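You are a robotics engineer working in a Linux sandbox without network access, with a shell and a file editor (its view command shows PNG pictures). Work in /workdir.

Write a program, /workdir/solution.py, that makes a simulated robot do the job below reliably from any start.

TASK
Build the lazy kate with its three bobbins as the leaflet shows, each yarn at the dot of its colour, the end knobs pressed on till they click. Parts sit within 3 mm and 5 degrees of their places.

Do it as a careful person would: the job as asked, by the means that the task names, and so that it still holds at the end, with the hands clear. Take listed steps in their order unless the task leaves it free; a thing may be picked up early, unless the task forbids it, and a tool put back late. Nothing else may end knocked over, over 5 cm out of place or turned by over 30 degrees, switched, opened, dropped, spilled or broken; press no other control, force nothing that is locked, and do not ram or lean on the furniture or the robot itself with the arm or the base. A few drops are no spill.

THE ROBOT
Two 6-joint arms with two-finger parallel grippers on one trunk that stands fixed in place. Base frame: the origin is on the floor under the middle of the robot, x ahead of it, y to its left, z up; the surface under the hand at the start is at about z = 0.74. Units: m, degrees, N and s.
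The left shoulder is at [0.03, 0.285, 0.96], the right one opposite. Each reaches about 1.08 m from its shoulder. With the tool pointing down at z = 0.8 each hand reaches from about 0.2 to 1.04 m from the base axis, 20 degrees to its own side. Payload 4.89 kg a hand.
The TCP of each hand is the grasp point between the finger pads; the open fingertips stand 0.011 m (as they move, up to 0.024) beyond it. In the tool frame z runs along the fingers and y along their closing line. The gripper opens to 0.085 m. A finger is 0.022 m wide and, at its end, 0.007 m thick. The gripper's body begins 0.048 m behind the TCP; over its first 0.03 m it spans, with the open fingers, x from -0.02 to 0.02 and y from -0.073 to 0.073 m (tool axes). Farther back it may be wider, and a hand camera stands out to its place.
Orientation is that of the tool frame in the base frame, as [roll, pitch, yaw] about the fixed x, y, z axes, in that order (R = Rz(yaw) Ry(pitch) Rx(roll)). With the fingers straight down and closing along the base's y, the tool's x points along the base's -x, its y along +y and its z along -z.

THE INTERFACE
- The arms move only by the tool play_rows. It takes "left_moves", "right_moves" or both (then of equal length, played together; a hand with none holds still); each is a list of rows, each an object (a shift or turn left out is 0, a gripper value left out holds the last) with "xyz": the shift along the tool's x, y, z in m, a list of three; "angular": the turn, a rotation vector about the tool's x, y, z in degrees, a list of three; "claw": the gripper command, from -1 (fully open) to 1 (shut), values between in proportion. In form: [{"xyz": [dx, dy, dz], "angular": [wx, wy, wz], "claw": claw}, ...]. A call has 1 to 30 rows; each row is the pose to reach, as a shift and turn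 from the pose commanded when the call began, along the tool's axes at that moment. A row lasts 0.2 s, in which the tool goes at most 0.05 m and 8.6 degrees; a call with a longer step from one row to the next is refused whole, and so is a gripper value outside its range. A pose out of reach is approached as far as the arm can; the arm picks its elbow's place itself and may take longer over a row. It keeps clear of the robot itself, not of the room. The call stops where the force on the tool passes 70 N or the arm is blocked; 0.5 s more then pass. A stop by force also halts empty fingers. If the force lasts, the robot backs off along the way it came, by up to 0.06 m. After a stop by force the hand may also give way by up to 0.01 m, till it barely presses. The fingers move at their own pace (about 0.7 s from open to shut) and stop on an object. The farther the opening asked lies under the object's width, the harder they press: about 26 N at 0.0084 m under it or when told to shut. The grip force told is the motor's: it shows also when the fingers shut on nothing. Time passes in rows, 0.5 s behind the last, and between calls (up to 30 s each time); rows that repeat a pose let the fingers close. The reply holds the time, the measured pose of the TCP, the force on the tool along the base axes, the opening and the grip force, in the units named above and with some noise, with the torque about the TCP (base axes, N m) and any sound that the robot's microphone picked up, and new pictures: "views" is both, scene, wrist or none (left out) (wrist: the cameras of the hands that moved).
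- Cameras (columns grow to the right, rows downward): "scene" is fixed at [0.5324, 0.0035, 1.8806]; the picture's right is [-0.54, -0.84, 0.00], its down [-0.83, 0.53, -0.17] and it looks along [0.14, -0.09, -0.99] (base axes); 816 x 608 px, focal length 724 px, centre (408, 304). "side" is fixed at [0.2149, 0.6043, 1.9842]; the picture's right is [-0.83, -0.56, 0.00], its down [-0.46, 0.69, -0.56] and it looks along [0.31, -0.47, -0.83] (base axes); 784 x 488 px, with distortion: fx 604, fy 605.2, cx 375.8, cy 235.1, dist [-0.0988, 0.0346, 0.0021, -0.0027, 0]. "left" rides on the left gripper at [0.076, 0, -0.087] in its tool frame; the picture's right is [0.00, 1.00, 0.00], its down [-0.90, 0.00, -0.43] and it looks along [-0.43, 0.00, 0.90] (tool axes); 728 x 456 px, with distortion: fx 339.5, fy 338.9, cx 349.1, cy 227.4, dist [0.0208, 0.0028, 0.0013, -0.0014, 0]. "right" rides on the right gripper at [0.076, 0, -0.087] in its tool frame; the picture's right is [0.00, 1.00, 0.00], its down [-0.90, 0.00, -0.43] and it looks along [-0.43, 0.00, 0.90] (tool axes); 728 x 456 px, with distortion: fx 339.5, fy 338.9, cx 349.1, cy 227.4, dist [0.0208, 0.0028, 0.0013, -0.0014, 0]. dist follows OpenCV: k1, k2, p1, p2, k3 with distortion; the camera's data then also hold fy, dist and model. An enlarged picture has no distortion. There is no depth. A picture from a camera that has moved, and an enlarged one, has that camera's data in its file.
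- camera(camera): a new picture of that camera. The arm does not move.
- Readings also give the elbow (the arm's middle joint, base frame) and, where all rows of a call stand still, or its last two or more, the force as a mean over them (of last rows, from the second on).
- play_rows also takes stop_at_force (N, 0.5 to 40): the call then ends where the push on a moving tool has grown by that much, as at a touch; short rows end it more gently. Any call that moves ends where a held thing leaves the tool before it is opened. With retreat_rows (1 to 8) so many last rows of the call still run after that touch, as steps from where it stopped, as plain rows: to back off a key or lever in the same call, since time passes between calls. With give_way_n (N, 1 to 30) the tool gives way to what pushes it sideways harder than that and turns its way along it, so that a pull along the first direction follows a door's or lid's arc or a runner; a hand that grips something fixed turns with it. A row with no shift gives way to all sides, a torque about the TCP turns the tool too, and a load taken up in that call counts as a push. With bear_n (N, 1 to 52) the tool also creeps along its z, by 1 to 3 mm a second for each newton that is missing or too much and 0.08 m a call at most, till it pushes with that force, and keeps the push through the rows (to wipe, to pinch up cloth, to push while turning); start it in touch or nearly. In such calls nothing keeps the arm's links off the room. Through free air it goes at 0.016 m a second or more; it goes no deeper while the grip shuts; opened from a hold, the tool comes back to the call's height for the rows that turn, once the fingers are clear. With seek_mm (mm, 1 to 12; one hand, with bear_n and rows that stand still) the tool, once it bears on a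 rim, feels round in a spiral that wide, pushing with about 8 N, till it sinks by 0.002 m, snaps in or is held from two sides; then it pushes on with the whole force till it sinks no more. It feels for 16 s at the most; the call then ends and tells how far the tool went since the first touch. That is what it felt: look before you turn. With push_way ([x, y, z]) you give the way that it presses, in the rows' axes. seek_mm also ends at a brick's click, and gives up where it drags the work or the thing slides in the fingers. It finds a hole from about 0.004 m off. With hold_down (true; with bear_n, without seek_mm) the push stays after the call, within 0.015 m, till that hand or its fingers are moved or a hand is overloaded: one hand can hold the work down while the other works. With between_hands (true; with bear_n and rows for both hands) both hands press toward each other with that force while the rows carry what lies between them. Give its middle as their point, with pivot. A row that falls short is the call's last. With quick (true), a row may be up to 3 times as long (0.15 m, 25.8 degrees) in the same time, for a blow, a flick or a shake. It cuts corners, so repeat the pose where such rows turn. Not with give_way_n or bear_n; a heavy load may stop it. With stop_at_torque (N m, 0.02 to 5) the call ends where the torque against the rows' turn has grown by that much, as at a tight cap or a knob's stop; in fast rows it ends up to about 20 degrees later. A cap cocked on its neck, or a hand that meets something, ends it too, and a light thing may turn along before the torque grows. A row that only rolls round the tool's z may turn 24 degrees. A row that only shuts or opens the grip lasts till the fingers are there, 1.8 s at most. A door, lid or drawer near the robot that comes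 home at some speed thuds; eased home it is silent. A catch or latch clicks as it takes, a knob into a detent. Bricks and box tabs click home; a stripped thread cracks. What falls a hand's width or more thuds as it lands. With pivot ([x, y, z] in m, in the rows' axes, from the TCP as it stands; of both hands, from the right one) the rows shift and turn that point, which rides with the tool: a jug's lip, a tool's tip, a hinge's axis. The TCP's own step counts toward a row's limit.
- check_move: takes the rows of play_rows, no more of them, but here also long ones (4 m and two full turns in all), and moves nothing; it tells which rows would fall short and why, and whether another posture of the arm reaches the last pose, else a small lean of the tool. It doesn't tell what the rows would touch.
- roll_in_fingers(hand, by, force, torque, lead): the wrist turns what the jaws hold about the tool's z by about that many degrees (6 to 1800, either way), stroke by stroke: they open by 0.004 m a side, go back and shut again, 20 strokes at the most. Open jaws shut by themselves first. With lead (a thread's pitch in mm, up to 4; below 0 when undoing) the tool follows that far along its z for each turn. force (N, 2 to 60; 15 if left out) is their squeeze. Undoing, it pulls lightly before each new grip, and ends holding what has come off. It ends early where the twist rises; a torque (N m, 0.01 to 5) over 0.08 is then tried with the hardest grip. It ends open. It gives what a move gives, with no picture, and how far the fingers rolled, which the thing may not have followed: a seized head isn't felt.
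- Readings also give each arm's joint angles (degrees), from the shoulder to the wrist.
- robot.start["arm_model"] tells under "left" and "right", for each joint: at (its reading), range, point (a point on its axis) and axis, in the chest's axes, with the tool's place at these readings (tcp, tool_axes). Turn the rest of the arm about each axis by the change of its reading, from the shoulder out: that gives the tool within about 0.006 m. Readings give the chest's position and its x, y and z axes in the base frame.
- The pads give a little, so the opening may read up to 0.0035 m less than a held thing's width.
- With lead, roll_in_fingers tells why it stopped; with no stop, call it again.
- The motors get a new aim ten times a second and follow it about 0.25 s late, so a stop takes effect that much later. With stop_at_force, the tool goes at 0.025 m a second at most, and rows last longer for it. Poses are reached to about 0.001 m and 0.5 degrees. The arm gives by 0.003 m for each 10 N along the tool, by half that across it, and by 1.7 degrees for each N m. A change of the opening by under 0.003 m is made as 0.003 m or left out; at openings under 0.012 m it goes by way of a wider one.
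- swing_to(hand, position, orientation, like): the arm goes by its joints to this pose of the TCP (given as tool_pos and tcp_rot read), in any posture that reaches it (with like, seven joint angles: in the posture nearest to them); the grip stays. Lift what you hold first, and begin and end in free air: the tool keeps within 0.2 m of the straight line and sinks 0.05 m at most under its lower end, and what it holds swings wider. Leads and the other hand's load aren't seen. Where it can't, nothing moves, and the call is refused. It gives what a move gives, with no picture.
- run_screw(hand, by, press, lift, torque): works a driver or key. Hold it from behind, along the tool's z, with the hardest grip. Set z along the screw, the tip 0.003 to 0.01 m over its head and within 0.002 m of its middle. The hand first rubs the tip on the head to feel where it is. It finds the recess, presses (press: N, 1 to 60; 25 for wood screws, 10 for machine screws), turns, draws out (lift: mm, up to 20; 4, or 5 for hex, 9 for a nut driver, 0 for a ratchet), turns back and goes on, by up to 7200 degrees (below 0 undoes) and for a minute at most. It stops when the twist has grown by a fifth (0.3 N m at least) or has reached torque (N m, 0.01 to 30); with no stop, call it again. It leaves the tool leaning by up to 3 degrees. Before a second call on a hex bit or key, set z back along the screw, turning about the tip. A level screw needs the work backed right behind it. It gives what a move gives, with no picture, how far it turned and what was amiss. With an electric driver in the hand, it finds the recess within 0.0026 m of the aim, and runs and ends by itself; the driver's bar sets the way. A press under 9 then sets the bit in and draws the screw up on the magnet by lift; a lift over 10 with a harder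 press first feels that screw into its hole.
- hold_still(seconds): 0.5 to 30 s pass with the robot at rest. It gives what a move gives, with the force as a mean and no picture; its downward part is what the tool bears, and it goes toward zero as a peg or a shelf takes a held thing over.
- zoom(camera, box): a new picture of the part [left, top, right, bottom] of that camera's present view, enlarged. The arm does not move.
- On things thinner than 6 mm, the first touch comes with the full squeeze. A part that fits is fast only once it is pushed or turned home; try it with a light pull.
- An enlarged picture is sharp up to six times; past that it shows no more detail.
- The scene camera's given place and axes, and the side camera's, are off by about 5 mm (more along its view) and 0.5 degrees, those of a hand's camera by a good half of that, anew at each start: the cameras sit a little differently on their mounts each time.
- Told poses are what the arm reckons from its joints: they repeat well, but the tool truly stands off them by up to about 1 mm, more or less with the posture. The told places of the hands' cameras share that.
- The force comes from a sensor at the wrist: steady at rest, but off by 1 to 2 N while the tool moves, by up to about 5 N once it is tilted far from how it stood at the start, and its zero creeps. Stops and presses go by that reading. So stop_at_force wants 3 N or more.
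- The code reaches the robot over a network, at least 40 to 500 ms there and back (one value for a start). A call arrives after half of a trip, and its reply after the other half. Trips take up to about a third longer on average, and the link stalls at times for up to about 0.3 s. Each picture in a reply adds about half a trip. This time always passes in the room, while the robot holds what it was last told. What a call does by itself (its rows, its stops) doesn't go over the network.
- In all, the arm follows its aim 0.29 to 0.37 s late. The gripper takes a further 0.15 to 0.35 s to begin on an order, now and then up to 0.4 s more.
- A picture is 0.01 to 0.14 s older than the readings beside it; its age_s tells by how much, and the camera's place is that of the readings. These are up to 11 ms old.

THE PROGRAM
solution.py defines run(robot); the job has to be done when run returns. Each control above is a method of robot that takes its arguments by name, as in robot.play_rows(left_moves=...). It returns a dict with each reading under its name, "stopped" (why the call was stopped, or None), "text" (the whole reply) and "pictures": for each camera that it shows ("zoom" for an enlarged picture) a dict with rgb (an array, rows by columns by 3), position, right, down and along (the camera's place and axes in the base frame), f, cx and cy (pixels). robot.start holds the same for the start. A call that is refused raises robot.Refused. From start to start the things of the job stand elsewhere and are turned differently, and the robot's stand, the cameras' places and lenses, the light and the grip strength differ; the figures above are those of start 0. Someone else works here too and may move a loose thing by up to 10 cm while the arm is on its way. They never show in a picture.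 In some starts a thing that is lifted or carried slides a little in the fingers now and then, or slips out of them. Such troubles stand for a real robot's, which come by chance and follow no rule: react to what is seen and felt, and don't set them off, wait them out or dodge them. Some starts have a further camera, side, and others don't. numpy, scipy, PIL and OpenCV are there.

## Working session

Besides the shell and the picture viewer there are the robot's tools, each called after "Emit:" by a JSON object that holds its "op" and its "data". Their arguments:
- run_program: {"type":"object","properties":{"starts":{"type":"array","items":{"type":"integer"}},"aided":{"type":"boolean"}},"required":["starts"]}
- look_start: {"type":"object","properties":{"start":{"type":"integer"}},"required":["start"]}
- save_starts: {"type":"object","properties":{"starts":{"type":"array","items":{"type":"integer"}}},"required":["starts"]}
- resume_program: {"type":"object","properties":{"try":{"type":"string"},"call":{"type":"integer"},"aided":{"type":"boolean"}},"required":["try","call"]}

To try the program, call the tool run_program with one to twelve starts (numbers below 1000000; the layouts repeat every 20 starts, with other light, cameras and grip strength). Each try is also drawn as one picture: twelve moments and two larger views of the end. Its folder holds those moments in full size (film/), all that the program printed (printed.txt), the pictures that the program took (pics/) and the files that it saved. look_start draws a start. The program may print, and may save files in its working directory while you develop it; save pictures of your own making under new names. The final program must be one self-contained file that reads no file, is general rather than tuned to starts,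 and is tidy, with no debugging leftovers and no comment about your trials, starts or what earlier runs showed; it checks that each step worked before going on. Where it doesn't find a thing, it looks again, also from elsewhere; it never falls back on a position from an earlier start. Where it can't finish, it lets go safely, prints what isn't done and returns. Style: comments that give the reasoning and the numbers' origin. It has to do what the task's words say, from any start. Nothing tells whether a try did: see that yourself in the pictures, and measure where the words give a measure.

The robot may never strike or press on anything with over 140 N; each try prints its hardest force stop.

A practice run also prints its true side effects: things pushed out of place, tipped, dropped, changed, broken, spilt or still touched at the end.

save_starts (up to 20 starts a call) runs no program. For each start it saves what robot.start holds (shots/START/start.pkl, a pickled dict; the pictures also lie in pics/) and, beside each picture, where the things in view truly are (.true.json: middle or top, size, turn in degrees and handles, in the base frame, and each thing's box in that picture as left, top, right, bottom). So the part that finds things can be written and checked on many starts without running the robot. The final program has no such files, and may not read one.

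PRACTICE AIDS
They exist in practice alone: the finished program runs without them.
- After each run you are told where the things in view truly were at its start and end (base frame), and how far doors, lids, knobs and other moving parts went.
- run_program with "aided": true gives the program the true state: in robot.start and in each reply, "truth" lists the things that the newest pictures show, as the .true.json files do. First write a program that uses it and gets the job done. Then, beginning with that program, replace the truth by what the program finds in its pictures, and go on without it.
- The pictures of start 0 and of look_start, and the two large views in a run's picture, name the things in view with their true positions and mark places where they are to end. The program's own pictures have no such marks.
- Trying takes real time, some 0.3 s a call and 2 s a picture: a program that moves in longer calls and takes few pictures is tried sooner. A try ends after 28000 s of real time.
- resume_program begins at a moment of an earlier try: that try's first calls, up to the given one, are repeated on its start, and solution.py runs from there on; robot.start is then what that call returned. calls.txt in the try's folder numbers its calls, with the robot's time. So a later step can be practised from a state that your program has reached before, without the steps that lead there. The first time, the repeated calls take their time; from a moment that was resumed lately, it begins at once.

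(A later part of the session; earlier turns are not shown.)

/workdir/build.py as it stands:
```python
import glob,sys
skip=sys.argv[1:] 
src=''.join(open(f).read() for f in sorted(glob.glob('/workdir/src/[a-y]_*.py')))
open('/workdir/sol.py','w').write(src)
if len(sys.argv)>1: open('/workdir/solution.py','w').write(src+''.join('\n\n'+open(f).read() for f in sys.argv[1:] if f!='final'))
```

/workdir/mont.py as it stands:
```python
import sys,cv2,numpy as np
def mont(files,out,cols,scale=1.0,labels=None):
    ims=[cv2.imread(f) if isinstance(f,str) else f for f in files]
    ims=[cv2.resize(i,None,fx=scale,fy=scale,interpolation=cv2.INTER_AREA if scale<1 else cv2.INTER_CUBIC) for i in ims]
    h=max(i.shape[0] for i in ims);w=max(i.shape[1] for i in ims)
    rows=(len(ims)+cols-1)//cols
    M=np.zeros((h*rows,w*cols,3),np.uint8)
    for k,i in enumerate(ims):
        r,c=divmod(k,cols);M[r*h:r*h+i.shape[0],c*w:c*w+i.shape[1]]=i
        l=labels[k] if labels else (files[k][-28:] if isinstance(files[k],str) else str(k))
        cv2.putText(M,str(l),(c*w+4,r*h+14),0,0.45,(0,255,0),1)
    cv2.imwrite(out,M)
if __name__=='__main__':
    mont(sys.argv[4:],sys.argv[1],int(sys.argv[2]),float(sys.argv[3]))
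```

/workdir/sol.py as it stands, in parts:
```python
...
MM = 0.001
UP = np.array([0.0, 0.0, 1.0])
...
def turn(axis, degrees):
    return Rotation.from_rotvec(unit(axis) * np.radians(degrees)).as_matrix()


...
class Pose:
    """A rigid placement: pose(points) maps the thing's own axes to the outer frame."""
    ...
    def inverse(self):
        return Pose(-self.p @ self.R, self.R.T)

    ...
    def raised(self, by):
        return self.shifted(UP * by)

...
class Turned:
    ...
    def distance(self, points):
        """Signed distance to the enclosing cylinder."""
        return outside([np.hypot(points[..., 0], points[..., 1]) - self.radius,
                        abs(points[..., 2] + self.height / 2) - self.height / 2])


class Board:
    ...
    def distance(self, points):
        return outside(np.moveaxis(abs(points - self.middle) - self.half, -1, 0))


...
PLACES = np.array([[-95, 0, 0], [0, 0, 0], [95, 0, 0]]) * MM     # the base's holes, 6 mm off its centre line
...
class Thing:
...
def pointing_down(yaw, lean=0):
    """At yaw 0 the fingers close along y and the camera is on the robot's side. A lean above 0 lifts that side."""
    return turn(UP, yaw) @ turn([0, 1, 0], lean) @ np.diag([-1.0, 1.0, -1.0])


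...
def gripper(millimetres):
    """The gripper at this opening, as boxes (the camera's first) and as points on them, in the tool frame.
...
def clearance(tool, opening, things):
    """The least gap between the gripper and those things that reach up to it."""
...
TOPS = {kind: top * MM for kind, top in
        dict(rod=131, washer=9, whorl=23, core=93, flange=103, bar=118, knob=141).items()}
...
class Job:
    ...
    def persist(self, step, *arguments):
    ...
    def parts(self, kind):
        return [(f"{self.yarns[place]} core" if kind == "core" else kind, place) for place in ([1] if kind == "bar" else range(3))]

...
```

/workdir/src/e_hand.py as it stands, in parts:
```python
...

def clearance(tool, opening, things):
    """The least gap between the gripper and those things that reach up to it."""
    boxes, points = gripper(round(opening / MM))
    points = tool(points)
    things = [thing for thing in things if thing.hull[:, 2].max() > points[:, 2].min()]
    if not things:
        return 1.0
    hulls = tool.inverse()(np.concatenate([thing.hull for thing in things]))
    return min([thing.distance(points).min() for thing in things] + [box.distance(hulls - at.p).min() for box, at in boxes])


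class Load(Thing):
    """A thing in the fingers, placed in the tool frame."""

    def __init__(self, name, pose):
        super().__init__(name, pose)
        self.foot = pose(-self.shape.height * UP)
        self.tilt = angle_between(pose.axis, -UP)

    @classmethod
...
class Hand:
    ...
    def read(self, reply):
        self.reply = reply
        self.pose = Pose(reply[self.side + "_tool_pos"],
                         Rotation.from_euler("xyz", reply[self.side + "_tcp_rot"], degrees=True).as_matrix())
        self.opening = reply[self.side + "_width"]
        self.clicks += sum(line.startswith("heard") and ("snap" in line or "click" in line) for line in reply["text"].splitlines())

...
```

```bash
cd /workdir && sed -n '/prepare (/,$p' runs/020_start143/log.txt | grep -v "options\|look \|look_round base" | cut -c1-230 | sed -n 2,150p
```

```text
== add ['rod', 0]
   r 289.6 fly [ 0.6331 -0.042   0.9541] e [ 0.9 -0.5  0.4] [ 0.1  0.2 -0.2] F [0.1, 0.5, -0.7] w 0.02 {'opening': np.float64(0.02)} 
   r 292.1 locate_lying_rod [ 0.7026 -0.0531  0.9543] e [ 0.2 -0.3  0. ] [ 0.1  0.1 -0.1] F [0.2, -0.3, -1.6] w 0.02  
    streak [[0.6239, -0.1215, 0.7764], [0.6454, 0.031, 0.7764]] [-0.46  1.57]
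   r 294.6 locate_lying_rod [ 0.5643 -0.0312  0.9543] e [-0.6 -0.4  0.2] [ 0.  -0.1 -0.1] F [1.1, 0.6, -0.4] w 0.02  
    streak [[0.6237, -0.1214, 0.7764], [0.6465, 0.0309, 0.7764]] [-0.98  1.15]
    locate_lying_rod rod [ 0.6348 -0.0459  0.7768] axis [-0.14 -0.99 -0.02]
   r 302.1 hover_over [ 0.6348 -0.0459  0.8178] e [0.6 0.4 0.2] [0.  0.1 0. ] F [0.0, -0.5, -0.4] w 0.02  
   r 303.9 pick [ 0.6348 -0.0459  0.7982] e [ 0.5 -0.2  0.2] [0.  0.1 0. ] F [-0.3, 0.3, -0.3] w 0.02 {'stop_at_force': 8} 
   r 305.9 pick [ 0.635  -0.046   0.7983] e [ 0.1 -0.1  0.4] [-0.1 -0.2  0. ] F [0.0, 0.5, -0.7] w 0.008 {'opening': 0} 
    pick [-75.7  -0.   23.3] [-57.3  -0. ]
== hand_over [0]
   r 314.7 fly [ 0.6    -0.0193  1.0621] e [-0.6 -0.6  0.4] [-0.  -0.2 -0.2] F [-0.8, 1.5, -1.1] w 0.008 {'opening': None} 
   l 318.4 fly [0.6    0.0938 1.1443] e [-0.2 -0.3 -1. ] [ 0.2  0.2 -0.2] F [-0.5, 0.2, -0.9] w 0.0195 {'opening': np.float64(0.02)} 
   l 319.7 hand_over [0.6    0.0726 1.123 ] e [-0.6  0.5  0.2] [-0.  -0.3 -0.1] F [-0.2, 0.3, -0.7] w 0.0195  
   l 323.3 hand_over [0.6    0.0302 1.0806] e [ 0.   0.  -0.1] [-0.  -0.3 -0.1] F [-0.1, 0.7, 0.2] w 0.0195 {'stop_at_force': 6} 
   l 325.2 hand_over [0.6    0.0302 1.0806] e [-0.5 -0.1 -0.1] [ 0.2  0.4 -0. ] F [-2.8, -0.1, -0.2] w 0.008 {'opening': 0} 
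   r 328.0 hand_over [ 0.5996 -0.0627  1.1039] e [-0.2  0.5 -0.2] [-0.1 -0.1  0.2] F [-0.3, 1.9, -1.7] w 0.0195 {'opening': np.float64(0.02)} 
   r 331.7 fly [ 0.33 -0.55  1.12] e [ 0.6  0.4 -0.3] [ 0.1 -0.1  0.1] F [0.0, 0.4, -0.5] w 0.0195 {'opening': None} 
   l 336.1 fly [0.7239 0.0567 0.9514] e [-0.3  0.9 -0.4] [-0.1  0.1  0.4] F [0.3, -0.2, 0.5] w 0.008 {'opening': None} 
    fit gauge_rod 0.53 [0.7243 0.0569 0.9782] d [-0.  -0.7 -0.8] lean [0.1 0.1] n1 0.0s
    gauge_rod [ -0.5  -0.7 -27.2]
    fit sight_base 0.63 [0.6481 0.0005 0.7724] d [-0.1  0.2  0. ] lean [-0. -0.] n3 0.0s
   l 338.8 poise [0.7237 0.0579 0.9092] e [0.7 0.3 0.1] [-0.1  0.1 -0.1] F [0.0, -0.5, 0.5] w 0.008  
   l 343.4 lower [0.724  0.058  0.8591] e [ 0.8 -0.1 15.6] [ 0.  -0.2 -0.1] F [0.6, -0.3, 1.6] w 0.008 {'stop_at_force': 7} ["stopped in row 19 (left hand): the force on the tool changed by as much as was asked; the commanded pose
    lower depth 22.5 of 38.0 off [-1.4 -0. ]
   l 346.1 release [0.7248 0.0579 0.9541] e [-0.4  0.   0.2] [ 0.   0.1 -0. ] F [0.1, -0.4, -0.5] w 0.0195 {'opening': np.float64(0.02)} 
    fit confirm 0.38 [0.7246 0.0574 0.9005] d [ 0.3  0.2 -2.9] lean [0.4 0.1] n1 0.0s
== add ['rod', 1]
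   l 349.3 fly [0.6193 0.2084 1.0443] e [-1.  -0.5 -0.4] [-0.1  0.2 -0.1] F [0.3, -0.4, -0.1] w 0.0195 {'opening': np.float64(0.02)} 
    fit locate 0.50 [0.6172 0.2082 0.8984] d [-2.  -0.1 -0.1] lean [-0.6  0.1] n1 0.0s
    locate rod [0.6172 0.2082 0.8224] axis [-0.  0.  1.]
   l 351.9 hover_over [0.6172 0.2082 0.9342] e [ 0.1  0.6 -0.2] [ 0.   0.2 -0.1] F [0.3, -0.3, 0.5] w 0.0195  
    fit locate 0.45 [0.6173 0.2083 0.8979] d [ 0.1  0.  -0.4] lean [0.1 0.1] n1 0.1s
    locate rod [0.6173 0.2083 0.8219] axis [0. 0. 1.]
   l 356.5 pick [0.6173 0.2083 0.8699] e [-0.  -0.3 -0.3] [-0.2 -0.1  0.4] F [0.0, -0.3, 0.5] w 0.0195 {'stop_at_force': 8} 
   l 358.4 pick [0.6173 0.2082 0.8698] e [-0.   0.1 -0.2] [ 0.1 -0.1  0.2] F [0.1, 1.2, 0.4] w 0.008 {'opening': 0} 
    pick [ -0.1  -0.  -28.3] [-0.1  0. ]
   l 362.6 fly [0.6481 0.0005 0.9511] e [ 0.1 -0.1  0.1] [ 0.   0.1 -0.1] F [0.4, -0.4, -0.4] w 0.008 {'opening': None} 
    fit gauge_rod 0.51 [ 0.6482 -0.0006  0.9788] d [-0.  -1.  -0.8] lean [ 0.1 -0. ] n1 0.0s
    gauge_rod [ -0.   -1.  -27.6]
    fit sight_base 0.64 [0.6486 0.0002 0.7724] d [ 0.4 -0.2  0. ] lean [-0. -0.] n3 0.0s
   l 365.3 poise [0.6486 0.0012 0.9089] e [0.2 0.  0. ] [ 0.   0.1 -0.1] F [-0.2, -0.5, 0.1] w 0.008  
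   l 369.9 lower [0.6487 0.0012 0.8589] e [-0.2 -0.1 15.5] [-0.  -0.  -0.1] F [0.0, -0.5, 1.2] w 0.008 {'stop_at_force': 7} ["stopped in row 19 (left hand): the force on the tool changed by as much as was asked; the commanded pose
    lower depth 22.5 of 38.0 off [0.1 0.1]
   l 372.7 release [0.6485 0.0011 0.9541] e [0.  0.1 0.5] [0. 0. 0.] F [0.4, -0.2, -0.4] w 0.0195 {'opening': np.float64(0.02)} 
    fit confirm 0.40 [0.6473 0.0004 0.9038] d [-1.3  0.2  0.4] lean [0. 0.] n1 0.0s
== add ['rod', 2]
   l 376.0 fly [0.5643 0.2076 1.0443] e [-0.6  0.1 -0.6] [-0.  -0.1 -0.1] F [0.2, -0.4, 0.0] w 0.0195 {'opening': np.float64(0.02)} 
    fit locate 0.39 [0.5576 0.2077 0.8983] d [-6.7  0.1 -0.1] lean [-0.9 -0.1] n1 0.0s
    locate rod [0.5576 0.2077 0.8223] axis [-0. -0.  1.]
   l 378.6 hover_over [0.5576 0.2077 0.9342] e [-0.1 -0.5  0. ] [ 0.  -0.  -0.1] F [-0.2, -0.1, 0.4] w 0.0195  
    fit locate 0.44 [0.5566 0.2078 0.8971] d [-1.   0.1 -1.2] lean [-1.5 -0.1] n1 0.1s
    locate rod [0.5586 0.2079 0.8211] axis [-0.03 -0.    1.  ]
   l 380.9 hover_over [0.5573 0.2079 0.9333] e [ 0.3  0.2 -0.2] [0.  0.1 0. ] F [0.0, -0.2, 0.2] w 0.0195  
   l 384.4 pick [0.5573 0.2079 0.8691] e [ 0.3 -0.2 -0.4] [0.  0.1 0. ] F [0.1, -0.3, 0.6] w 0.0195 {'stop_at_force': 8} 
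   l 386.4 pick [0.5574 0.2078 0.8689] e [-0.   0.  -0.4] [-0.2 -0.3 -0. ] F [-0.2, 0.2, 0.6] w 0.008 {'opening': 0} 
    pick [ -0.1   0.  -28.6] [-0.3 -0. ]
   l 390.7 fly [ 0.5723 -0.0564  0.9508] e [ 0.7 -0.4 -0.4] [ 0.1 -0.1  0.2] F [-0.1, -0.2, -0.4] w 0.008 {'opening': None} 
    fit gauge_rod 0.42 [ 0.5729 -0.0574  0.979 ] d [-0.  -0.6 -0. ] lean [-0.1 -0.1] n1 0.0s
    gauge_rod [ -0.1  -0.6 -28.6]
    fit sight_base 0.67 [ 0.6487 -0.      0.7724] d [ 0.2 -0.3  0. ] lean [0. 0.] n3 0.1s
   l 393.5 poise [ 0.5725 -0.056   0.9078] e [ 0.9 -0.1 -0.1] [ 0.1 -0.1  0.2] F [0.1, -0.2, -0.2] w 0.008  
   l 394.9 line_up [ 0.5722 -0.056   0.9058] e [-0.1 -0.4 -0.1] [ 0.1 -0.2  0.3] F [0.2, -0.2, 0.1] w 0.008  
   l 397.5 lower [ 0.5722 -0.0561  0.8579] e [-0.4 -0.2 36.5] [ 0.1 -0.1  0.2] F [0.0, 0.0, -0.6] w 0.008 {'stop_at_force': 7} ["stopped in row 9 (left hand): the force on the tool changed by as much as was asked; the commanded po
    lower depth 1.4 of 38.0 off [0.4 0.1]
   l 400.9 fly [ 0.5744 -0.056   0.9494] e [0.1 0.5 0.3] [-0.3  0.3 -0.3] F [0.5, 0.1, 0.1] w 0.008 {'opening': None} 
    fit gauge_rod 0.37 [ 0.5727 -0.0558  0.98  ] d [-0.   0.   0.2] lean [0.3 0.3] n1 0.0s
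    gauge_rod [  1.8  -0.5 -30.3]
    fit sight_base 0.66 [ 0.6485 -0.0001  0.7724] d [-0.2 -0.  -0. ] lean [-0.  0.] n3 0.0s
   l 403.7 poise [ 0.5742 -0.0561  0.9062] e [-0.1  0.7  0.4] [ 0.1  0.1 -0.4] F [0.1, 0.0, 0.1] w 0.008  
   l 405.1 line_up [ 0.5742 -0.0563  0.9043] e [ 0.5 -0.4  0.4] [ 0.1  0.1 -0. ] F [0.2, -0.2, 0.1] w 0.008  
   l 407.4 lower [ 0.5744 -0.0565  0.856 ] e [ 0.2 -0.2 39.5] [0.1 0.1 0.1] F [0.5, -0.2, 1.0] w 0.008 {'stop_at_force': 7} ["stopped in row 8 (left hand): the force on the tool changed by as much as was asked; the commanded pose 
    lower depth -1.3 of 38.0 off [-0.3  0.4]
   l 410.7 fly [ 0.5724 -0.0561  0.9505] e [-0.9  0.8 -0.1] [0.1 0.1 0.1] F [0.2, 0.1, 0.2] w 0.008 {'opening': None} 
    fit gauge_rod 0.42 [ 0.5713 -0.0559  0.9798] d [-0.  -0.1  0.5] lean [ 0.1 -0.1] n1 0.0s
    gauge_rod [  0.1  -0.6 -29.4]
    fit sight_base 0.66 [ 0.6486 -0.0001  0.7724] d [ 0.1 -0.1  0. ] lean [-0.  0.] n3 0.0s
   l 413.5 poise [ 0.5755 -0.0561  0.907 ] e [ 0.3 -0.2 -0.2] [-0.4  0.1  0.2] F [-0.1, 0.3, -0.1] w 0.008  
   l 415.0 line_up [ 0.5754 -0.056   0.9049] e [ 0.4 -0.4 -0.5] [-0.  -0.1 -0.2] F [-0.1, -0.3, 0.5] w 0.008  
   l 417.5 lower [ 0.5756 -0.0562  0.8574] e [-0.5  0.3 38.2] [-0.  -0.1 -0.1] F [0.0, 0.0, 0.9] w 0.008 {'stop_at_force': 7} ["stopped in row 8 (left hand): the force on the tool changed by as much as was asked; the commanded pos
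    lower depth -0.6 of 38.0 off [ 0.1 -0.4]
   l 420.9 fly [ 0.5718 -0.0561  0.9506] e [ 0.5  0.3 -0.1] [0.1 0.1 0.2] F [0.6, -0.1, 0.3] w 0.008 {'opening': None} 
    fit gauge_rod 0.44 [ 0.5728 -0.0568  0.9792] d [-0.1 -0.4 -0.1] lean [ 0.1 -0.1] n1 0.0s
    gauge_rod [ -0.6  -1.  -28.7]
    fit sight_base 0.66 [ 0.6485 -0.0003  0.7724] d [-0.1 -0.1  0. ] lean [0. 0.] n3 0.0s
   l 423.6 poise [ 0.5687 -0.0558  0.9077] e [ 0.3 -0.3 -0.4] [0.1 0.1 0.2] F [0.0, -0.1, -0.3] w 0.008  
   l 428.2 lower [ 0.5688 -0.0559  0.858 ] e [ 0.6 -0.2 15.5] [0.1 0.  0.1] F [0.5, 0.4, 1.9] w 0.008 {'stop_at_force': 7} ["stopped in row 19 (left hand): the force on the tool changed by as much as was asked; the commanded pose 
    lower depth 22.2 of 38.0 off [-0.5  0.1]
   l 430.9 release [ 0.5694 -0.0561  0.9541] e [-0.5  0.7 -0.2] [0. 0. 0.] F [-0.1, 0.1, -0.5] w 0.0205 {'opening': np.float64(0.02)} 
    fit confirm 0.43 [ 0.5721 -0.0565  0.9023] d [-0.   0.2 -1.1] lean [-0.1  0.1] n1 0.0s
== add ['bar', 1]
   l 435.0 fly [0.6185 0.3735 0.9541] e [ 0.7  0.3 -1.6] [-0.2 -0.  -0.2] F [0.0, -0.7, -0.2] w 0.0385 {'opening': np.float64(0.038000000000000006)} 
    fit locate 0.80 [0.6346 0.3737 0.78  ] d [-11.6   0.2  27.5] lean [ 0.3 -0. ] n34 0.5s
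    locate bar [0.6346 0.3737 0.774 ] axis [ 0. -0.  1.]
   l 438.1 hover_over [0.6166 0.3735 0.8145] e [ 0.3 -0.2 -0.3] [-0.1 -0.  -0.1] F [-0.1, 0.0, 0.5] w 0.0385  
    fit locate 0.72 [0.6346 0.3738 0.7797] d [-9.4  0.2 27.3] lean [0.2 0. ] n34 0.1s
    locate bar [0.6346 0.3738 0.7737] axis [0. 0. 1.]
   l 440.9 pick [0.6166 0.3736 0.7933] e [ 0.7 -0.1 -0.6] [-0.1 -0.  -0.1] F [0.0, -0.2, 0.6] w 0.0385 {'stop_at_force': 8} 
   l 442.7 pick [0.6169 0.3735 0.7931] e [ 0.4 -0.  -0.3] [-0.1 -0.  -0.1] F [0.3, 0.0, 0.8] w 0.026 {'opening': 0} 
    pick [-17.3   0.   13.1] [-0. -0.]
   l 447.0 fly [0.6061 0.028  0.9585] e [-0.  -0.4 -0.3] [-0.2 -0.  -0.1] F [0.1, 0.1, 0.0] w 0.026 {'opening': None} 
   l 448.8 bridge [0.5734 0.0721 1.0734] e [-0.2 -0.5  0.1] [-0.1 -0.1 -0. ] F [-0.2, -0.2, -0.9] w 0.026  
    fit sight_tip 0.38 [0.7229 0.0563 0.9034] d [-2.   0.1 -0. ] lean [-0.2 -0. ] n1 0.0s
    fit sight_tip 0.40 [0.6472 0.     0.9034] d [ 0.6  0.3 -0. ] lean [-0. -0.] n1 0.0s
    fit sight_tip 0.41 [ 0.5713 -0.0561  0.9034] d [ 0.5  0.3 -0. ] lean [-0.2  0.2] n1 0.0s
   l 452.1 bridge [0.6061 0.0279 0.9584] e [-0.1  0.3 -0.5] [-0.1 -0.  -0. ] F [-0.2, -0.1, -0.2] w 0.026  
    fit fitted 0.63 [0.6199 0.038  0.9447] d [-0.  -0.4 -0.1] lean [-0.2  0.1] n1 0.1s
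    fit fitted 0.63 [0.6199 0.038  0.9447] d [-0.  -0.4 -0.1] lean [-0.2  0.1] n1 0.0s
    gauge [-17.   -0.3  13.2] [0.2 0. ] yaw 179.9
    fit sight_tip 0.42 [ 0.5716 -0.056   0.9034] d [ 0.3  0.1 -0.1] lean [-0.3  0.3] n1 0.0s
   l 455.2 poise [ 0.6336 -0.0096  0.9406] e [ 0.7 -0.2 -0.1] [ 0.  -0.1 -0. ] F [0.2, 0.0, 0.1] w 0.026  
   l 456.6 line_up [ 0.6334 -0.0096  0.9386] e [-0.   0.5  0. ] [ 0.  -0.1 -0. ] F [0.0, 0.0, 0.1] w 0.026  
   l 457.9 line_up [ 0.6335 -0.0098  0.9366] e [-0.3  0.7 -0.5] [ 0.  -0.1 -0. ] F [0.4, 0.1, 0.0] w 0.026  
   l 459.2 line_up [ 0.6337 -0.0099  0.9344] e [-0.1 -0.3 -0. ] [ 0.  -0.1 -0. ] F [-0.1, -0.3, 0.0] w 0.026  
   l 460.6 line_up [ 0.6337 -0.0096  0.9324] e [-0.1 -0.4 -0.4] [ 0.  -0.1 -0. ] F [-0.2, 0.0, 0.2] w 0.026  
    burden [-0.1     0.0381]
   l 464.4 lower [ 0.6336 -0.0098  0.9243] e [-0.  -0.7 -0.2] [ 0.  -0.1 -0. ] F [0.3, 0.0, -0.2] w 0.026 {'stop_at_force': 7} 
    lower depth 4.5 of 4.5 off [-0.   0.8]
    burden [-0.3     0.0364]
   l 468.2 lower [ 0.6336 -0.0101  0.7967] e [ -0.3  -0.1 106.2] [ 0.1 -0.1 -0. ] F [0.2, -0.1, 1.4] w 0.026 {'stop_at_force': 7} ["stopped in row 8 (left hand): the force on the tool changed by as much as was asked; the commanded
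    lower depth 25.7 of 132.0 off [0.2 0.5]
   l 470.8 release [ 0.6333 -0.0102  0.9541] e [0.8 0.4 0.1] [ 0.2  0.4 -0. ] F [0.3, -0.4, -0.5] w 0.038 {'opening': np.float64(0.038000000000000006)} 
   l 473.0 fly [0.648  0.0005 1.0054] e [-0.2  0.1 -0.3] [-0.2  0.1  0.1] F [0.1, 0.0, -0.4] w 0.0848 {'opening': 0.085} 
    fit confirm 0.57 [0.6479 0.0003 0.8891] d [-0.2 -0.1 -1.4] lean [-0.  -0.4] n1 0.0s
== add ['knob', 0]
   l 476.7 fly [0.6221 0.3166 0.9541] e [ 0.2  0.1 -0.5] [-0.1  0.3  0.1] F [0.1, -0.3, 0.3] w 0.0348 {'opening': np.float64(0.035)} 
    fit locate 0.75 [0.6203 0.3158 0.7905] d [-1.8 -0.8  0. ] lean [-0.   0.1] n1 0.0s
    fit locate 0.43 [0.6299 0.3106 0.7802] d [18.9 -6.   0.3] lean [ 50.4 -26.4] n24 0.1s
    locate knob [0.6203 0.3158 0.7795] axis [ 0. -0.  1.]
   l 479.5 hover_over [0.6203 0.3158 0.8253] e [-0.4 -0.3 -0.1] [-0.   0.3  0.1] F [0.0, -0.3, 0.7] w 0.0348  
    fit locate 0.68 [0.6202 0.3161 0.7904] d [-0.   0.3 -0. ] lean [0.1 0.1] n1 0.1s
    fit locate 0.50 [0.6312 0.3135 0.7781] d [22.1 -2.3 -1.9] lean [ 55.7 -12.7] n24 0.2s
    locate knob [0.6202 0.3161 0.7794] axis [-0. -0.  1.]
   l 482.9 pick [0.6202 0.3161 0.7962] e [-0.3  0.3  0.1] [-0.   0.3  0.1] F [-0.2, 0.0, 0.7] w 0.0348 {'stop_at_force': 8} 
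   l 484.8 pick [0.6201 0.3162 0.7962] e [-0.3  0.2 -0. ] [-0.2 -0.3  0.1] F [0.2, -0.3, 0.2] w 0.0227 {'opening': 0} 
    pick [-0.4 -0.   5.8] [-0.2 -0. ]
   l 489.1 fly [0.759  0.0569 0.9612] e [-0.5 -0.5 -0.6] [0.1 0.  0. ] F [0.6, -0.3, 0.5] w 0.0227 {'opening': None} 
    fit fitted 0.59 [0.759  0.0559 0.9547] d [ 0.  -0.5 -0.1] lean [0.1 0. ] n1 0.1s
    fit fitted 0.59 [0.7588 0.0559 0.9549] d [-0.1 -0.5  0.1] lean [0.1 0. ] n1 0.0s
    gauge [-0.3 -0.5  5.7] [-0.3  0.1] yaw 180.0
    fit sight_tip 0.49 [0.7238 0.0577 0.9034] d [-0.6  0.8 -0. ] lean [-0.  0.] n1 0.0s
   l 492.1 poise [0.7235 0.0582 0.9431] e [ 0.1 -0.3 -0.1] [-0.   0.1  0.1] F [-0.4, 0.1, 0.6] w 0.0227  
   l 495.6 lower [0.7235 0.0581 0.9172] e [ 0.2 -0.5  2.7] [-0.  -0.1  0.1] F [0.0, -0.2, 5.7] w 0.0227 {'stop_at_force': 7} 
    lower depth 11.2 of 14.0 off [-0.2  0.6]
   l 498.6 release [0.7236 0.0579 0.9683] e [-0.4 -0.1 -0.9] [-0.   0.1  0. ] F [-0.1, -0.1, -0.1] w 0.0348 {'opening': np.float64(0.035)} 
    fit confirm 0.70 [0.7239 0.057  0.9143] d [ 0.1 -0.7  0.8] lean [0.1 0. ] n1 0.0s
== add ['knob', 1]
   l 502.3 fly [0.7388 0.1    0.9541] e [-0.3  0.2 -0.4] [ 0.3 -0.1 -0. ] F [1.4, -0.2, -0.4] w 0.0348 {'opening': np.float64(0.035)} 
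```

View /workdir/runs/020_start143/film.png

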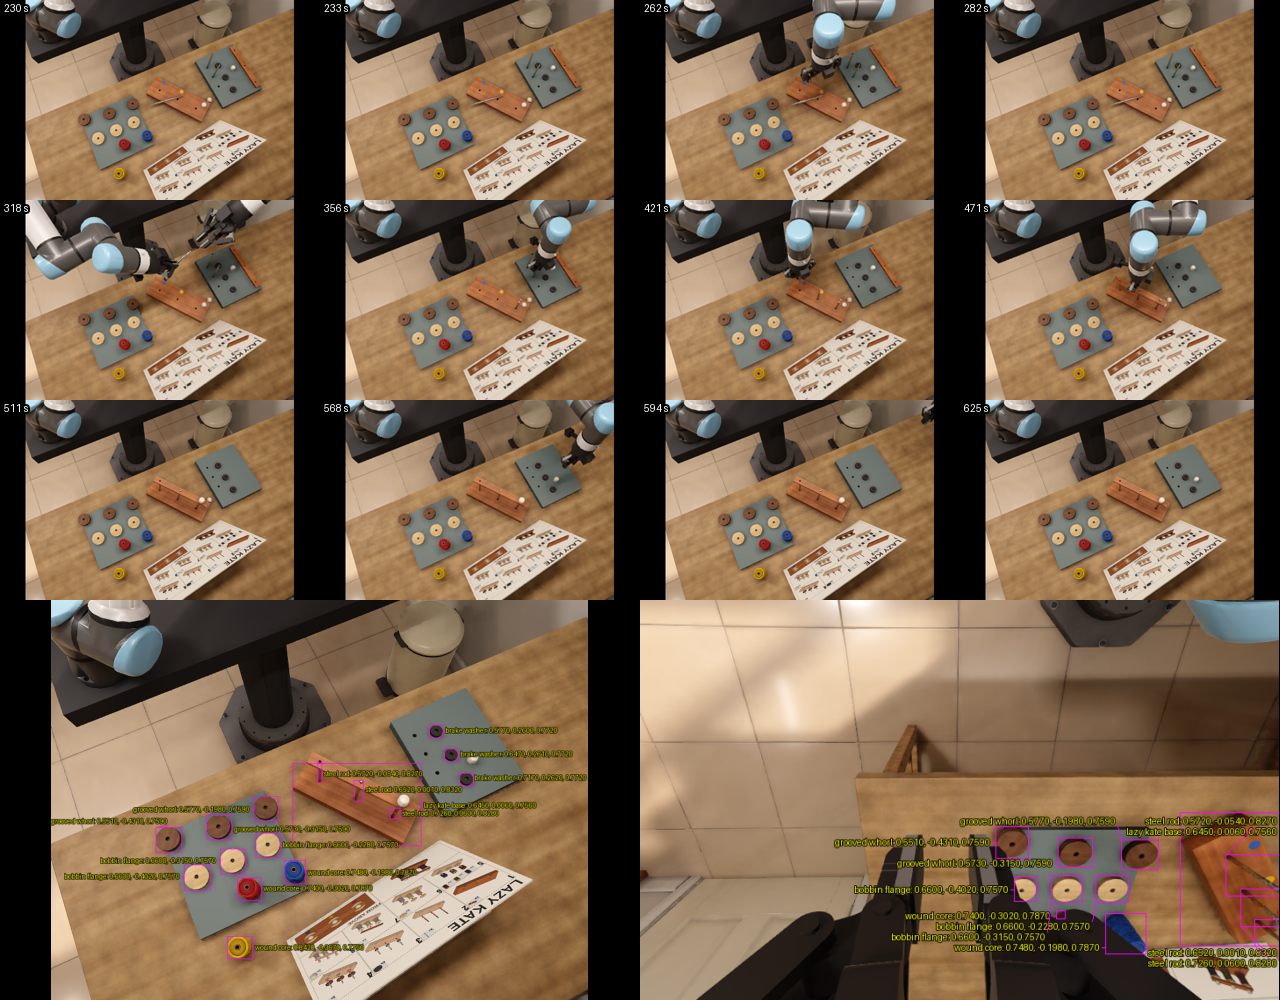

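```bash
cd /workdir && sed -n "/== add \['knob', 1\]/,\$p" runs/020_start143/log.txt | grep -v "look \|look_round base" | cut -c1-260 | head -70
```

```text
== add ['knob', 1]
    options left yaw 20 lean 30 rating 6.3 gap 8.2
    options right yaw -30 lean 30 rating 6.5 gap 7.8
    options left yaw 20 lean 30 rating 6.3 gap 8.2
   l 502.3 fly [0.7388 0.1    0.9541] e [-0.3  0.2 -0.4] [ 0.3 -0.1 -0. ] F [1.4, -0.2, -0.4] w 0.0348 {'opening': np.float64(0.035)} 
    fit locate 0.75 [0.7275 0.0955 0.7951] d [-1.2 -0.6 32.7] lean [-0.1  0.1] n2 0.0s
    fit locate 0.27 [0.7332 0.1057 0.7841] d [16.6  9.7  0.1] lean [27.8 50.1] n48 0.2s
    locate knob [0.7275 0.0955 0.7841] axis [-0.  0.  1.]
    options left yaw 20 lean 30 rating 6.3 gap 7.7
   l 505.3 hover_over [0.7387 0.0995 0.8324] e [ 8.   0.2 24.1] [-3.3 -1.8  0.6] F [9.5, 1.6, 50.5] w 0.0432  
!! pick the left arm did not arrive: None
!! add the left arm did not arrive: None
   l 510.5 fly [0.33 0.55 1.12] e [  6.1 -11.1  13.1] [ 3.2  1.7 -0.7] F [0.9, -0.5, 0.1] w 0.0355 {'opening': None} 
!! look_round the left arm did not arrive: None
   l 516.5 fly [ 0.6554 -0.0095  1.1311] e [ 0.4  0.5 -1. ] [0.2 0.  0. ] F [-0.3, 0.6, 0.0] w 0.0355 {'opening': None} 
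    fit sight_base 0.59 [ 0.6482 -0.0003  0.7724] d [ 0.8 -1.5  0. ] lean [0. 0.] n3 0.0s
== add ['knob', 1]
    options left yaw -60 lean 0 rating 1.0 gap 8.8
    options right yaw -60 lean 0 rating 1.0 gap 8.8
    options left yaw -60 lean 0 rating 1.0 gap 8.8
   l 520.1 fly [0.7118 0.1414 0.9541] e [-0.1  0.5 -0.5] [ 0.  -0.2 -0.2] F [-0.4, -0.3, 0.1] w 0.0355 {'opening': np.float64(0.035)} 
    fit locate 0.39 [0.708  0.1498 0.7945] d [-3.7  8.4 32.1] lean [ 0.  -0.1] n2 0.1s
    fit locate 0.78 [0.7209 0.1338 0.752 ] d [ 24.  -15.1 -32. ] lean [ 45.4 -34.8] n48 0.3s
    locate knob [0.7121 0.1404 0.7527] axis [ 0.79 -0.61 -0.07]
    options left yaw -37 lean 0 rating 11.3 gap 1.7
   l 523.8 hover_over [0.7121 0.1404 0.7997] e [-0.3 -0.  -0.4] [ 0. -0. -0.] F [0.2, -0.4, 0.4] w 0.0355  
    fit locate 0.67 [0.7209 0.1338 0.7518] d [-0.   0.2 -0.1] lean [ 45.6 -34.7] n10 0.1s
    locate knob [0.7122 0.1404 0.7519] axis [ 0.8  -0.61 -0.01]
    options left yaw -37 lean 0 rating 11.4 gap 1.6
   l 527.1 pick [0.7122 0.1404 0.7656] e [-0.7  0.1 -0.3] [ 0.1  0.1 -0.2] F [0.0, 0.1, 0.3] w 0.0355 {'stop_at_force': 8} 
   l 529.0 pick [0.7119 0.1405 0.7655] e [-0.4  0.  -0.1] [0.  0.  0.4] F [0.4, 0.0, 0.6] w 0.0227 {'opening': 0} 
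    pick [-11.6   0.   13.5] [-57.3  -0. ]
== put_down [1]
    options left yaw -0 lean 45 rating 0.0 gap 10.1
   l 533.8 fly [0.6793 0.3    0.8084] e [ 0.3  0.1 -0.1] [-0.2  0.2 -0. ] F [0.0, 0.2, 0.2] w 0.0227 {'opening': None} 
   l 536.5 put_down [0.6793 0.3    0.7854] e [ 0.3 -0.5  6.9] [-0.2  0.2 -0. ] F [-0.1, 0.0, 1.3] w 0.0227 {'stop_at_force': 4} ["stopped in row 9 (left hand): the force on the tool changed by as much as was asked; the commanded pose now lies on the row's line
   l 539.6 release [0.6796 0.2995 0.9541] e [-1.  -0.2  0.1] [0. 0. 0.] F [0.2, -0.3, -0.3] w 0.0355 {'opening': np.float64(0.035)} 
    options left yaw -0 lean 45 rating 0.0 gap 10.1
    options right yaw -0 lean 20 rating 8.0 gap 8.9
    options left yaw -0 lean 45 rating 0.0 gap 10.1
   l 542.4 fly [0.6946 0.3    0.9541] e [-0.2 -0.2  0.7] [ 0.4 -0.5 -0.1] F [1.4, -0.3, 0.1] w 0.0355 {'opening': np.float64(0.035)} 
    fit locate 0.50 [0.6916 0.2943 0.7799] d [ 0.6 -5.7 -0. ] lean [57.3  0.1] n5 0.1s
    locate knob [0.6806 0.2943 0.78  ] axis [ 1.  0. -0.]
    options left yaw 0 lean 45 rating 0.0 gap 8.2
   l 545.0 hover_over [0.6952 0.2943 0.8274] e [-0.2  0.3 -1. ] [ 0.1  0.2 -0.2] F [1.9, 0.0, -0.2] w 0.0355  
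    fit locate 0.33 [0.6917 0.2949 0.7796] d [ 0.1  0.5 -0.4] lean [57.3 -0.6] n5 0.1s
    locate knob [0.6807 0.295  0.7796] axis [ 1.   -0.01  0.  ]
    options left yaw -1 lean 45 rating 0.0 gap 8.3
   l 547.2 hover_over [0.6953 0.2948 0.827 ] e [-0.2 -0.  -0.3] [ 0.1  0.2 -0.1] F [1.8, -0.3, 0.0] w 0.0355  
   l 549.5 pick [0.6953 0.2948 0.7941] e [-0.3 -0.1  0.1] [-0.1 -0.2 -0.1] F [2.1, 0.2, 0.5] w 0.0355 {'stop_at_force': 8} 
   l 551.5 pick [0.6952 0.2948 0.7942] e [-0.2 -0.1  0.1] [-0.  -0.1 -0. ] F [2.0, -0.1, 0.3] w 0.0225 {'opening': 0} 
    pick [-8.   0.  12.8] [-40.6   0. ]
== put_down [1]
    options left yaw -0 lean 0 rating 0.0 gap 9.1
   l 557.9 fly [0.6696 0.2896 0.8088] e [-0.3 -0.1  0.2] [0.2 0.2 0.3] F [-1.0, -1.1, 1.9] w 0.0225 {'opening': None} 
   l 560.5 put_down [0.6696 0.2896 0.7858] e [-0.3  0.   8.8] [ 0.  -0.2  0.3] F [-0.7, -1.1, 2.1] w 0.0225 {'stop_at_force': 4} ["stopped in row 9 (left hand): the force on the tool changed by as much as was asked; the commanded pose now lies on the row's lin
   l 563.6 release [0.6693 0.2896 0.9541] e [ 0.8  0.7 -0.3] [0. 0. 0.] F [-0.8, -1.1, 1.2] w 0.0355 {'opening': np.float64(0.035)} 
    options left yaw -0 lean 0 rating 0.0 gap 9.1
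    options right yaw 20 lean 15 rating 3.3 gap 9.7
    options left yaw -0 lean 0 rating 0.0 gap 9.1
   l 567.0 fly [0.68   0.3    0.9541] e [0.4 0.3 0.1] [-0.3  0.  -0.1] F [-0.1, -0.4, 0.0] w 0.0355 {'opening': np.float64(0.035)} 
    fit locate 0.76 [0.6795 0.2992 0.7905] d [-0.5 -0.8  0. ] lean [-0.  0.] n1 0.0s
    fit locate 0.51 [0.6901 0.2967 0.7798] d [21.3 -3.3 -0.2] lean [ 55.7 -12.8] n24 0.1s
    locate knob [0.6795 0.2992 0.7795] axis [ 0. -0.  1.]
    options left yaw -0 lean 0 rating 0.0 gap 8.4
   l 569.8 hover_over [0.6795 0.2992 0.8253] e [ 0.6  0.2 -0.1] [-0.1  0.3 -0.1] F [0.1, 0.1, 0.4] w 0.0355  
    fit locate 0.68 [0.6797 0.2992 0.7898] d [ 0.2  0.1 -0.6] lean [0.1 0.2] n1 0.1s
    fit locate 0.32 [0.6881 0.2909 0.7786] d [19.7 -8.3 -1.3] lean [ 41.3 -39.7] n24 0.2s
    locate knob [0.6797 0.2992 0.7788] axis [0. 0. 1.]
    options left yaw -0 lean 0 rating 0.0 gap 8.5
```

```bash
cd /workdir && cat > t_a.py <<'E'
from lk import *
base=Pose([0.6485,0.0003,0.7724],turn(UP,-143.1))
th=[Thing('base',base)]+[Thing('rod',base*Pose(p+0.131*UP)) for p in PLACES]+[Thing('bar',base*Pose(0.118*UP)),Thing('knob',base*Pose(PLACES[0]+0.141*UP))]
tool=Pose([0.7387,0.0995,0.8324],pointing_down(20,30))
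for h in range(-36,130,8): print(h,round(clearance(tool.raised(h*MM),0.035,th)*1000,1),end=' | ')
print(len(gripper(35)[1]))
E
python t_a.py
```

```text
-36 -1.3 | -28 7.8 | -20 7.8 | -12 7.8 | -4 7.0 | 4 3.1 | 12 -0.9 | 20 -4.3 | 28 -4.3 | 36 -1.0 | 44 -3.4 | 52 -5.8 | 60 -5.9 | 68 -5.0 | 76 -1.9 | 84 0.3 | 92 0.4 | 100 4.2 | 108 1000.0 | 116 1000.0 | 124 1000.0 | 1960
```

```bash
cd /workdir && time python t_mock.py 8 2>&1 | tail -3; python - <<'E'
f='src/e_hand.py';s=open(f).read()
i=s.index('def clearance(');j=s.index('class Load(')
s=s[:i]+'''def clearance(tool, opening, things):
    """The least gap between the gripper, on its way straight down to this pose, and those things that reach up to it."""
    boxes, points = gripper(round(opening / MM))
    points, gaps, hulls = tool(points), [], []
    for thing in things:
        top = thing.hull[:, 2].max()
        rises = np.arange(0, top - points[:, 2].min(), 8 * MM)[:, None, None] * UP
        if len(rises):
            gaps.append(thing.distance(points[points[:, 2] < top + 10 * MM] + rises).min())
            hulls += list(tool.inverse()(thing.hull - rises))
    return min(gaps + [box.distance(np.concatenate(hulls) - at.p).min() for box, at in boxes]) if gaps else 1.0


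'''+s[j:]
open(f,'w').write(s)
E
python build.py; python t_a.py; time python t_mock.py 8 2>&1 | tail -3; cat t_mock.py
```

```text
  File "<string>", line 885, in burden
  File "<string>", line 44, in __getattr__
AttributeError: 'Robot' object has no attribute 'hold_still'
-36 -5.9 | -28 -5.9 | -20 -5.9 | -12 -5.9 | -4 -5.9 | 4 -5.9 | 12 -5.9 | 20 -5.9 | 28 -5.9 | 36 -5.9 | 44 -5.9 | 52 -5.9 | 60 -5.9 | 68 -5.0 | 76 -1.9 | 84 0.3 | 92 0.4 | 100 4.2 | 108 1000.0 | 116 1000.0 | 124 1000.0 | 1960
  File "<string>", line 887, in burden
  File "<string>", line 44, in __getattr__
AttributeError: 'Robot' object has no attribute 'hold_still'
from dv import *
import sys,os
os.makedirs('/tmp/mock',exist_ok=True)
src=open('sol.py').read();S=int(sys.argv[1])
start=pickle.load(open(f'shots/{S}/start.pkl','rb'));scene=loadpic(sorted(glob.glob(f'runs/004_start{S}/pics/*_scene.png'))[-1]);tr=truth(S)
exec(src)
class Robot:
    class Refused(Exception):pass
    def __init__(s):
        s.start=start;s.r={k:v for k,v in start.items() if k!='pictures'};s.r['text']='heard: snap';s.r['stopped']=None;s.t=0
    def play_rows(s,**k):
        side='left' if 'left_moves' in k else 'right';rows=k[side+'_moves'];assert 0<len(rows)<=30
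        P=Pose(s.r[side+'_tool_pos'],Rotation.from_euler('xyz',s.r[side+'_tcp_rot'],degrees=True).as_matrix());last=P
        for r in rows:
            Q=P*Pose(r['xyz'],Rotation.from_rotvec(r['angular'],degrees=True).as_matrix());d=last.offset_to(Q);assert np.linalg.norm(d[:3])<=.05 and np.degrees(np.linalg.norm(d[3:]))<=8.6;last=Q
            w_=Q([0,0,-.242])-[.06,.42*(1 if side=='left' else -1),.96];s.far=max(getattr(s,'far',0),np.linalg.norm(w_))
            if np.linalg.norm(w_)>.906: LOG('FAR',round(np.linalg.norm(w_),3))
            if 'claw' in r:
                w=(1-r['claw'])/2*.085;s.r[side+'_width']=w if w>0 else max(0,s.r[side+'_width']-SPARE)
        s.t+=len(rows)*.2+1;s.r['time']=round(s.t,1)
        s.r[side+'_tool_pos']=Q.p;s.r[side+'_tcp_rot']=Rotation.from_matrix(Q.R).as_euler('xyz',degrees=True);return dict(s.r)
    def check_move(s,**k): return {'text':'ok'}
    def camera(s,camera): return {'pictures':{camera:scene if camera=='scene' else start['pictures'][camera]}}
    def zoom(s,camera,box): return {'pictures':{'zoom':start['pictures'][camera]}}
real=fit
def fit(views,shape,poses,shifts,step,doubt):
    poses=list(poses)
    if views[0].size[0]==scene['rgb'].shape[1] and views[0].camera.p[2]>1.5: return real(views,shape,poses,shifts,step,doubt)
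    return poses[len(poses)//2],0.6
def cal(s,h):
    t=[t for t in tr if 'base' in t['name']][0];Q=turn(UP,t['yaw']);s.table.base=Pose(np.r_[t['centre'][:2],0.772]+Q@[0,0.006,0],Q)
    v=View(scene);p,_=real([v],BASE,[s.table.base],grid(.024,.002),.002,[.01,.01,.015,.5,.5,1]);v.camera=s.table.base*p.inverse()*v.camera
    return [v]
Job.calibrate=cal
Job.locate=lambda s,v,t,span:t
os.chdir('/tmp/mock');exec(open('/workdir/src/z_log.py').read().replace("'log.txt'",f"'log{S}.txt'"))
R=Robot();run(R);print(S,R.t,R.far,time.process_time())
real	0m11.111s
user	0m11.031s
sys	0m0.252s

real	0m29.372s
user	0m29.367s
sys	0m0.207s
```

```bash
cd /workdir && python - <<'E'
s=open('t_mock.py').read()
s=s.replace("    def check_move","    def hold_still(s,seconds): return dict(s.r)\n    def check_move")
s=s.replace("os.chdir('/tmp/mock')","""_new=clearance
def old(tool, opening, things):
    boxes, points = gripper(round(opening / MM))
    points = tool(points)
    things = [thing for thing in things if thing.hull[:, 2].max() > points[:, 2].min()]
    if not things:
        return 1.0
    hulls = tool.inverse()(np.concatenate([thing.hull for thing in things]))
    return min([thing.distance(points).min() for thing in things] + [box.distance(hulls - at.p).min() for box, at in boxes])
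if len(sys.argv)>2: clearance=old
os.chdir('/tmp/mock')""").replace("log{S}.txt","log{S}{sys.argv[2] if len(sys.argv)>2 else str()}.txt")
open('t_mock.py','w').write(s)
E
(for s in 0 1 6 8 9 11 13 14 15 16 17 18 19; do echo "$s"; echo "$s o"; done) | xargs -P2 -L1 python t_mock.py 2>&1 | grep -v "^The lazy" | tr '\n' '|'; for s in 0 1 6 8 9 11 13 14 15 16 17 18 19; do echo "-- $s"; diff <(grep "lower depth\|options\|==" /tmp/mock/log${s}o.txt | sed 's/ gap.*//') <(grep "lower depth\|options\|==" /tmp/mock/log$s.txt| sed 's/ gap.*//') | grep "^[<>]" | head -8; done
```

```text
Traceback (most recent call last):|  File "/workdir/t_mock.py", line 5, in <module>|    start=pickle.load(open(f'shots/{S}/start.pkl','rb'));scene=loadpic(sorted(glob.glob(f'runs/004_start{S}/pics/*_scene.png'))[-1]);tr=truth(S)|                                                                       ~~~~~~~~~~~~~~~~~~~~~~~~~~~~~~~~~~~~~~~~~~~~~~~~~~~~~~~~^^^^|IndexError: list index out of range|Traceback (most recent call last):|  File "/workdir/t_mock.py", line 5, in <module>|    start=pickle.load(open(f'shots/{S}/start.pkl','rb'));scene=loadpic(sorted(glob.glob(f'runs/004_start{S}/pics/*_scene.png'))[-1]);tr=truth(S)|                                                                       ~~~~~~~~~~~~~~~~~~~~~~~~~~~~~~~~~~~~~~~~~~~~~~~~~~~~~~~~^^^^|IndexError: list index out of range|1 520.2000000000002 0.8930551711194227 11.714806672|1 520.2000000000002 0.8930551711194227 25.102994095|6 526.2000000000002 0.8988287616637539 14.322506003|6 526.2000000000002 0.8988287616637539 32.843792918|8 521.6000000000001 0.899293212809168 14.544361338|8 521.6000000000001 0.899293212809168 41.251062131|9 528.2000000000002 0.8928989727077667 26.389555788|9 528.2000000000002 0.8928989727077667 11.895039649|11 500.0000000000002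 0.8998235716028904 12.540475221|11 500.0000000000002 0.8998235716028904 31.081872688|13 523.2000000000004 0.8909944247845538 10.788471243|Traceback (most recent call last):|  File "/workdir/t_mock.py", line 5, in <module>|    start=pickle.load(open(f'shots/{S}/start.pkl','rb'));scene=loadpic(sorted(glob.glob(f'runs/004_start{S}/pics/*_scene.png'))[-1]);tr=truth(S)|                                                                       ~~~~~~~~~~~~~~~~~~~~~~~~~~~~~~~~~~~~~~~~~~~~~~~~~~~~~~~~^^^^|IndexError: list index out of range|Traceback (most recent call last):|  File "/workdir/t_mock.py", line 5, in <module>|    start=pickle.load(open(f'shots/{S}/start.pkl','rb'));scene=loadpic(sorted(glob.glob(f'runs/004_start{S}/pics/*_scene.png'))[-1]);tr=truth(S)|                                                                       ~~~~~~~~~~~~~~~~~~~~~~~~~~~~~~~~~~~~~~~~~~~~~~~~~~~~~~~~^^^^|IndexError: list index out of range|Traceback (most recent call last):|  File "/workdir/t_mock.py", line 5, in <module>|    start=pickle.load(open(f'shots/{S}/start.pkl','rb'));scene=loadpic(sorted(glob.glob(f'runs/004_start{S}/pics/*_scene.png'))[-1]);tr=truth(S)|                                                                       ~~~~~~~~~~~~~~~~~~~~~~~~~~~~~~~~~~~~~~~~~~~~~~~~~~~~~~~~^^^^|IndexError: list index out of range|Traceback (most recent call last):|  File "/workdir/t_mock.py", line 5, in <module>|    start=pickle.load(open(f'shots/{S}/start.pkl','rb'));scene=loadpic(sorted(glob.glob(f'runs/004_start{S}/pics/*_scene.png'))[-1]);tr=truth(S)|                                                                       ~~~~~~~~~~~~~~~~~~~~~~~~~~~~~~~~~~~~~~~~~~~~~~~~~~~~~~~~^^^^|IndexError: list index out of range|Traceback (most recent call last):|  File "/workdir/t_mock.py", line 5, in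 <module>|    start=pickle.load(open(f'shots/{S}/start.pkl','rb'));scene=loadpic(sorted(glob.glob(f'runs/004_start{S}/pics/*_scene.png'))[-1]);tr=truth(S)|                                                                       ~~~~~~~~~~~~~~~~~~~~~~~~~~~~~~~~~~~~~~~~~~~~~~~~~~~~~~~~^^^^|IndexError: list index out of range|Traceback (most recent call last):|  File "/workdir/t_mock.py", line 5, in <module>|    start=pickle.load(open(f'shots/{S}/start.pkl','rb'));scene=loadpic(sorted(glob.glob(f'runs/004_start{S}/pics/*_scene.png'))[-1]);tr=truth(S)|                                                                       ~~~~~~~~~~~~~~~~~~~~~~~~~~~~~~~~~~~~~~~~~~~~~~~~~~~~~~~~^^^^|IndexError: list index out of range|13 523.2000000000004 0.8909944247845538 24.843223691|17 484.20000000000016 0.8992460402872441 13.115871606|Traceback (most recent call last):|  File "/workdir/t_mock.py", line 5, in <module>|    start=pickle.load(open(f'shots/{S}/start.pkl','rb'));scene=loadpic(sorted(glob.glob(f'runs/004_start{S}/pics/*_scene.png'))[-1]);tr=truth(S)|                                                                       ~~~~~~~~~~~~~~~~~~~~~~~~~~~~~~~~~~~~~~~~~~~~~~~~~~~~~~~~^^^^|IndexError: list index out of range|Traceback (most recent call last):|  File "/workdir/t_mock.py", line 5, in <module>|    start=pickle.load(open(f'shots/{S}/start.pkl','rb'));scene=loadpic(sorted(glob.glob(f'runs/004_start{S}/pics/*_scene.png'))[-1]);tr=truth(S)|                                                                       ~~~~~~~~~~~~~~~~~~~~~~~~~~~~~~~~~~~~~~~~~~~~~~~~~~~~~~~~^^^^|IndexError: list index out of range|17 484.20000000000016 0.8992460402872441 33.23532461|19 494.00000000000017 0.8911085452355686 30.908733088|19 494.00000000000017 0.8911085452355686 12.337017982|-- 0
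-- 1
-- 6
-- 8
-- 9
-- 11
-- 13
-- 14
-- 15
-- 16
-- 17
-- 18
-- 19grep: /tmp/mock/log0.txt: No such file or directory
grep: /tmp/mock/log0o.txt: No such file or directory
grep: /tmp/mock/log14o.txt: No such file or directory
grep: /tmp/mock/log14.txt: No such file or directory
grep: /tmp/mock/log15o.txt: No such file or directory
grep: /tmp/mock/log15.txt: No such file or directory
grep: /tmp/mock/log16o.txt: No such file or directory
grep: /tmp/mock/log16.txt: No such file or directory
grep: /tmp/mock/log18.txt: No such file or directory
grep: /tmp/mock/log18o.txt: No such file or directory
```

```bash
cd /workdir && cat > x6.py <<'E'
def build(self):
    self.persist(self.prepare)
    for kind in ('rod','knob'):
        for name,place in self.parts(kind):
            try: self.persist(self.add,name,place)
            except Setback as e: print('FAILED',name,place)
    self.yarns=[]
Job.build=build
ATTEMPTS=4
TOPS['knob']=0.141
E
sed -i "s/for kind in ('rod','knob')/for kind in ('rod','bar','knob')/" x6.py; python build.py src/z_log.py x6.py; cat > sl.sh <<'E'
#!/bin/bash
# short log
sed -n '/prepare (/,$p' runs/$1/log.txt | grep "==\|!!\|locate\b\|locate_lying_rod rod\|streak\|lower depth\|pick \[\|Trace\|Error" | grep -v "fit locate" | cut -c1-150
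E
chmod +x sl.sh
```

```text
(no output)
```

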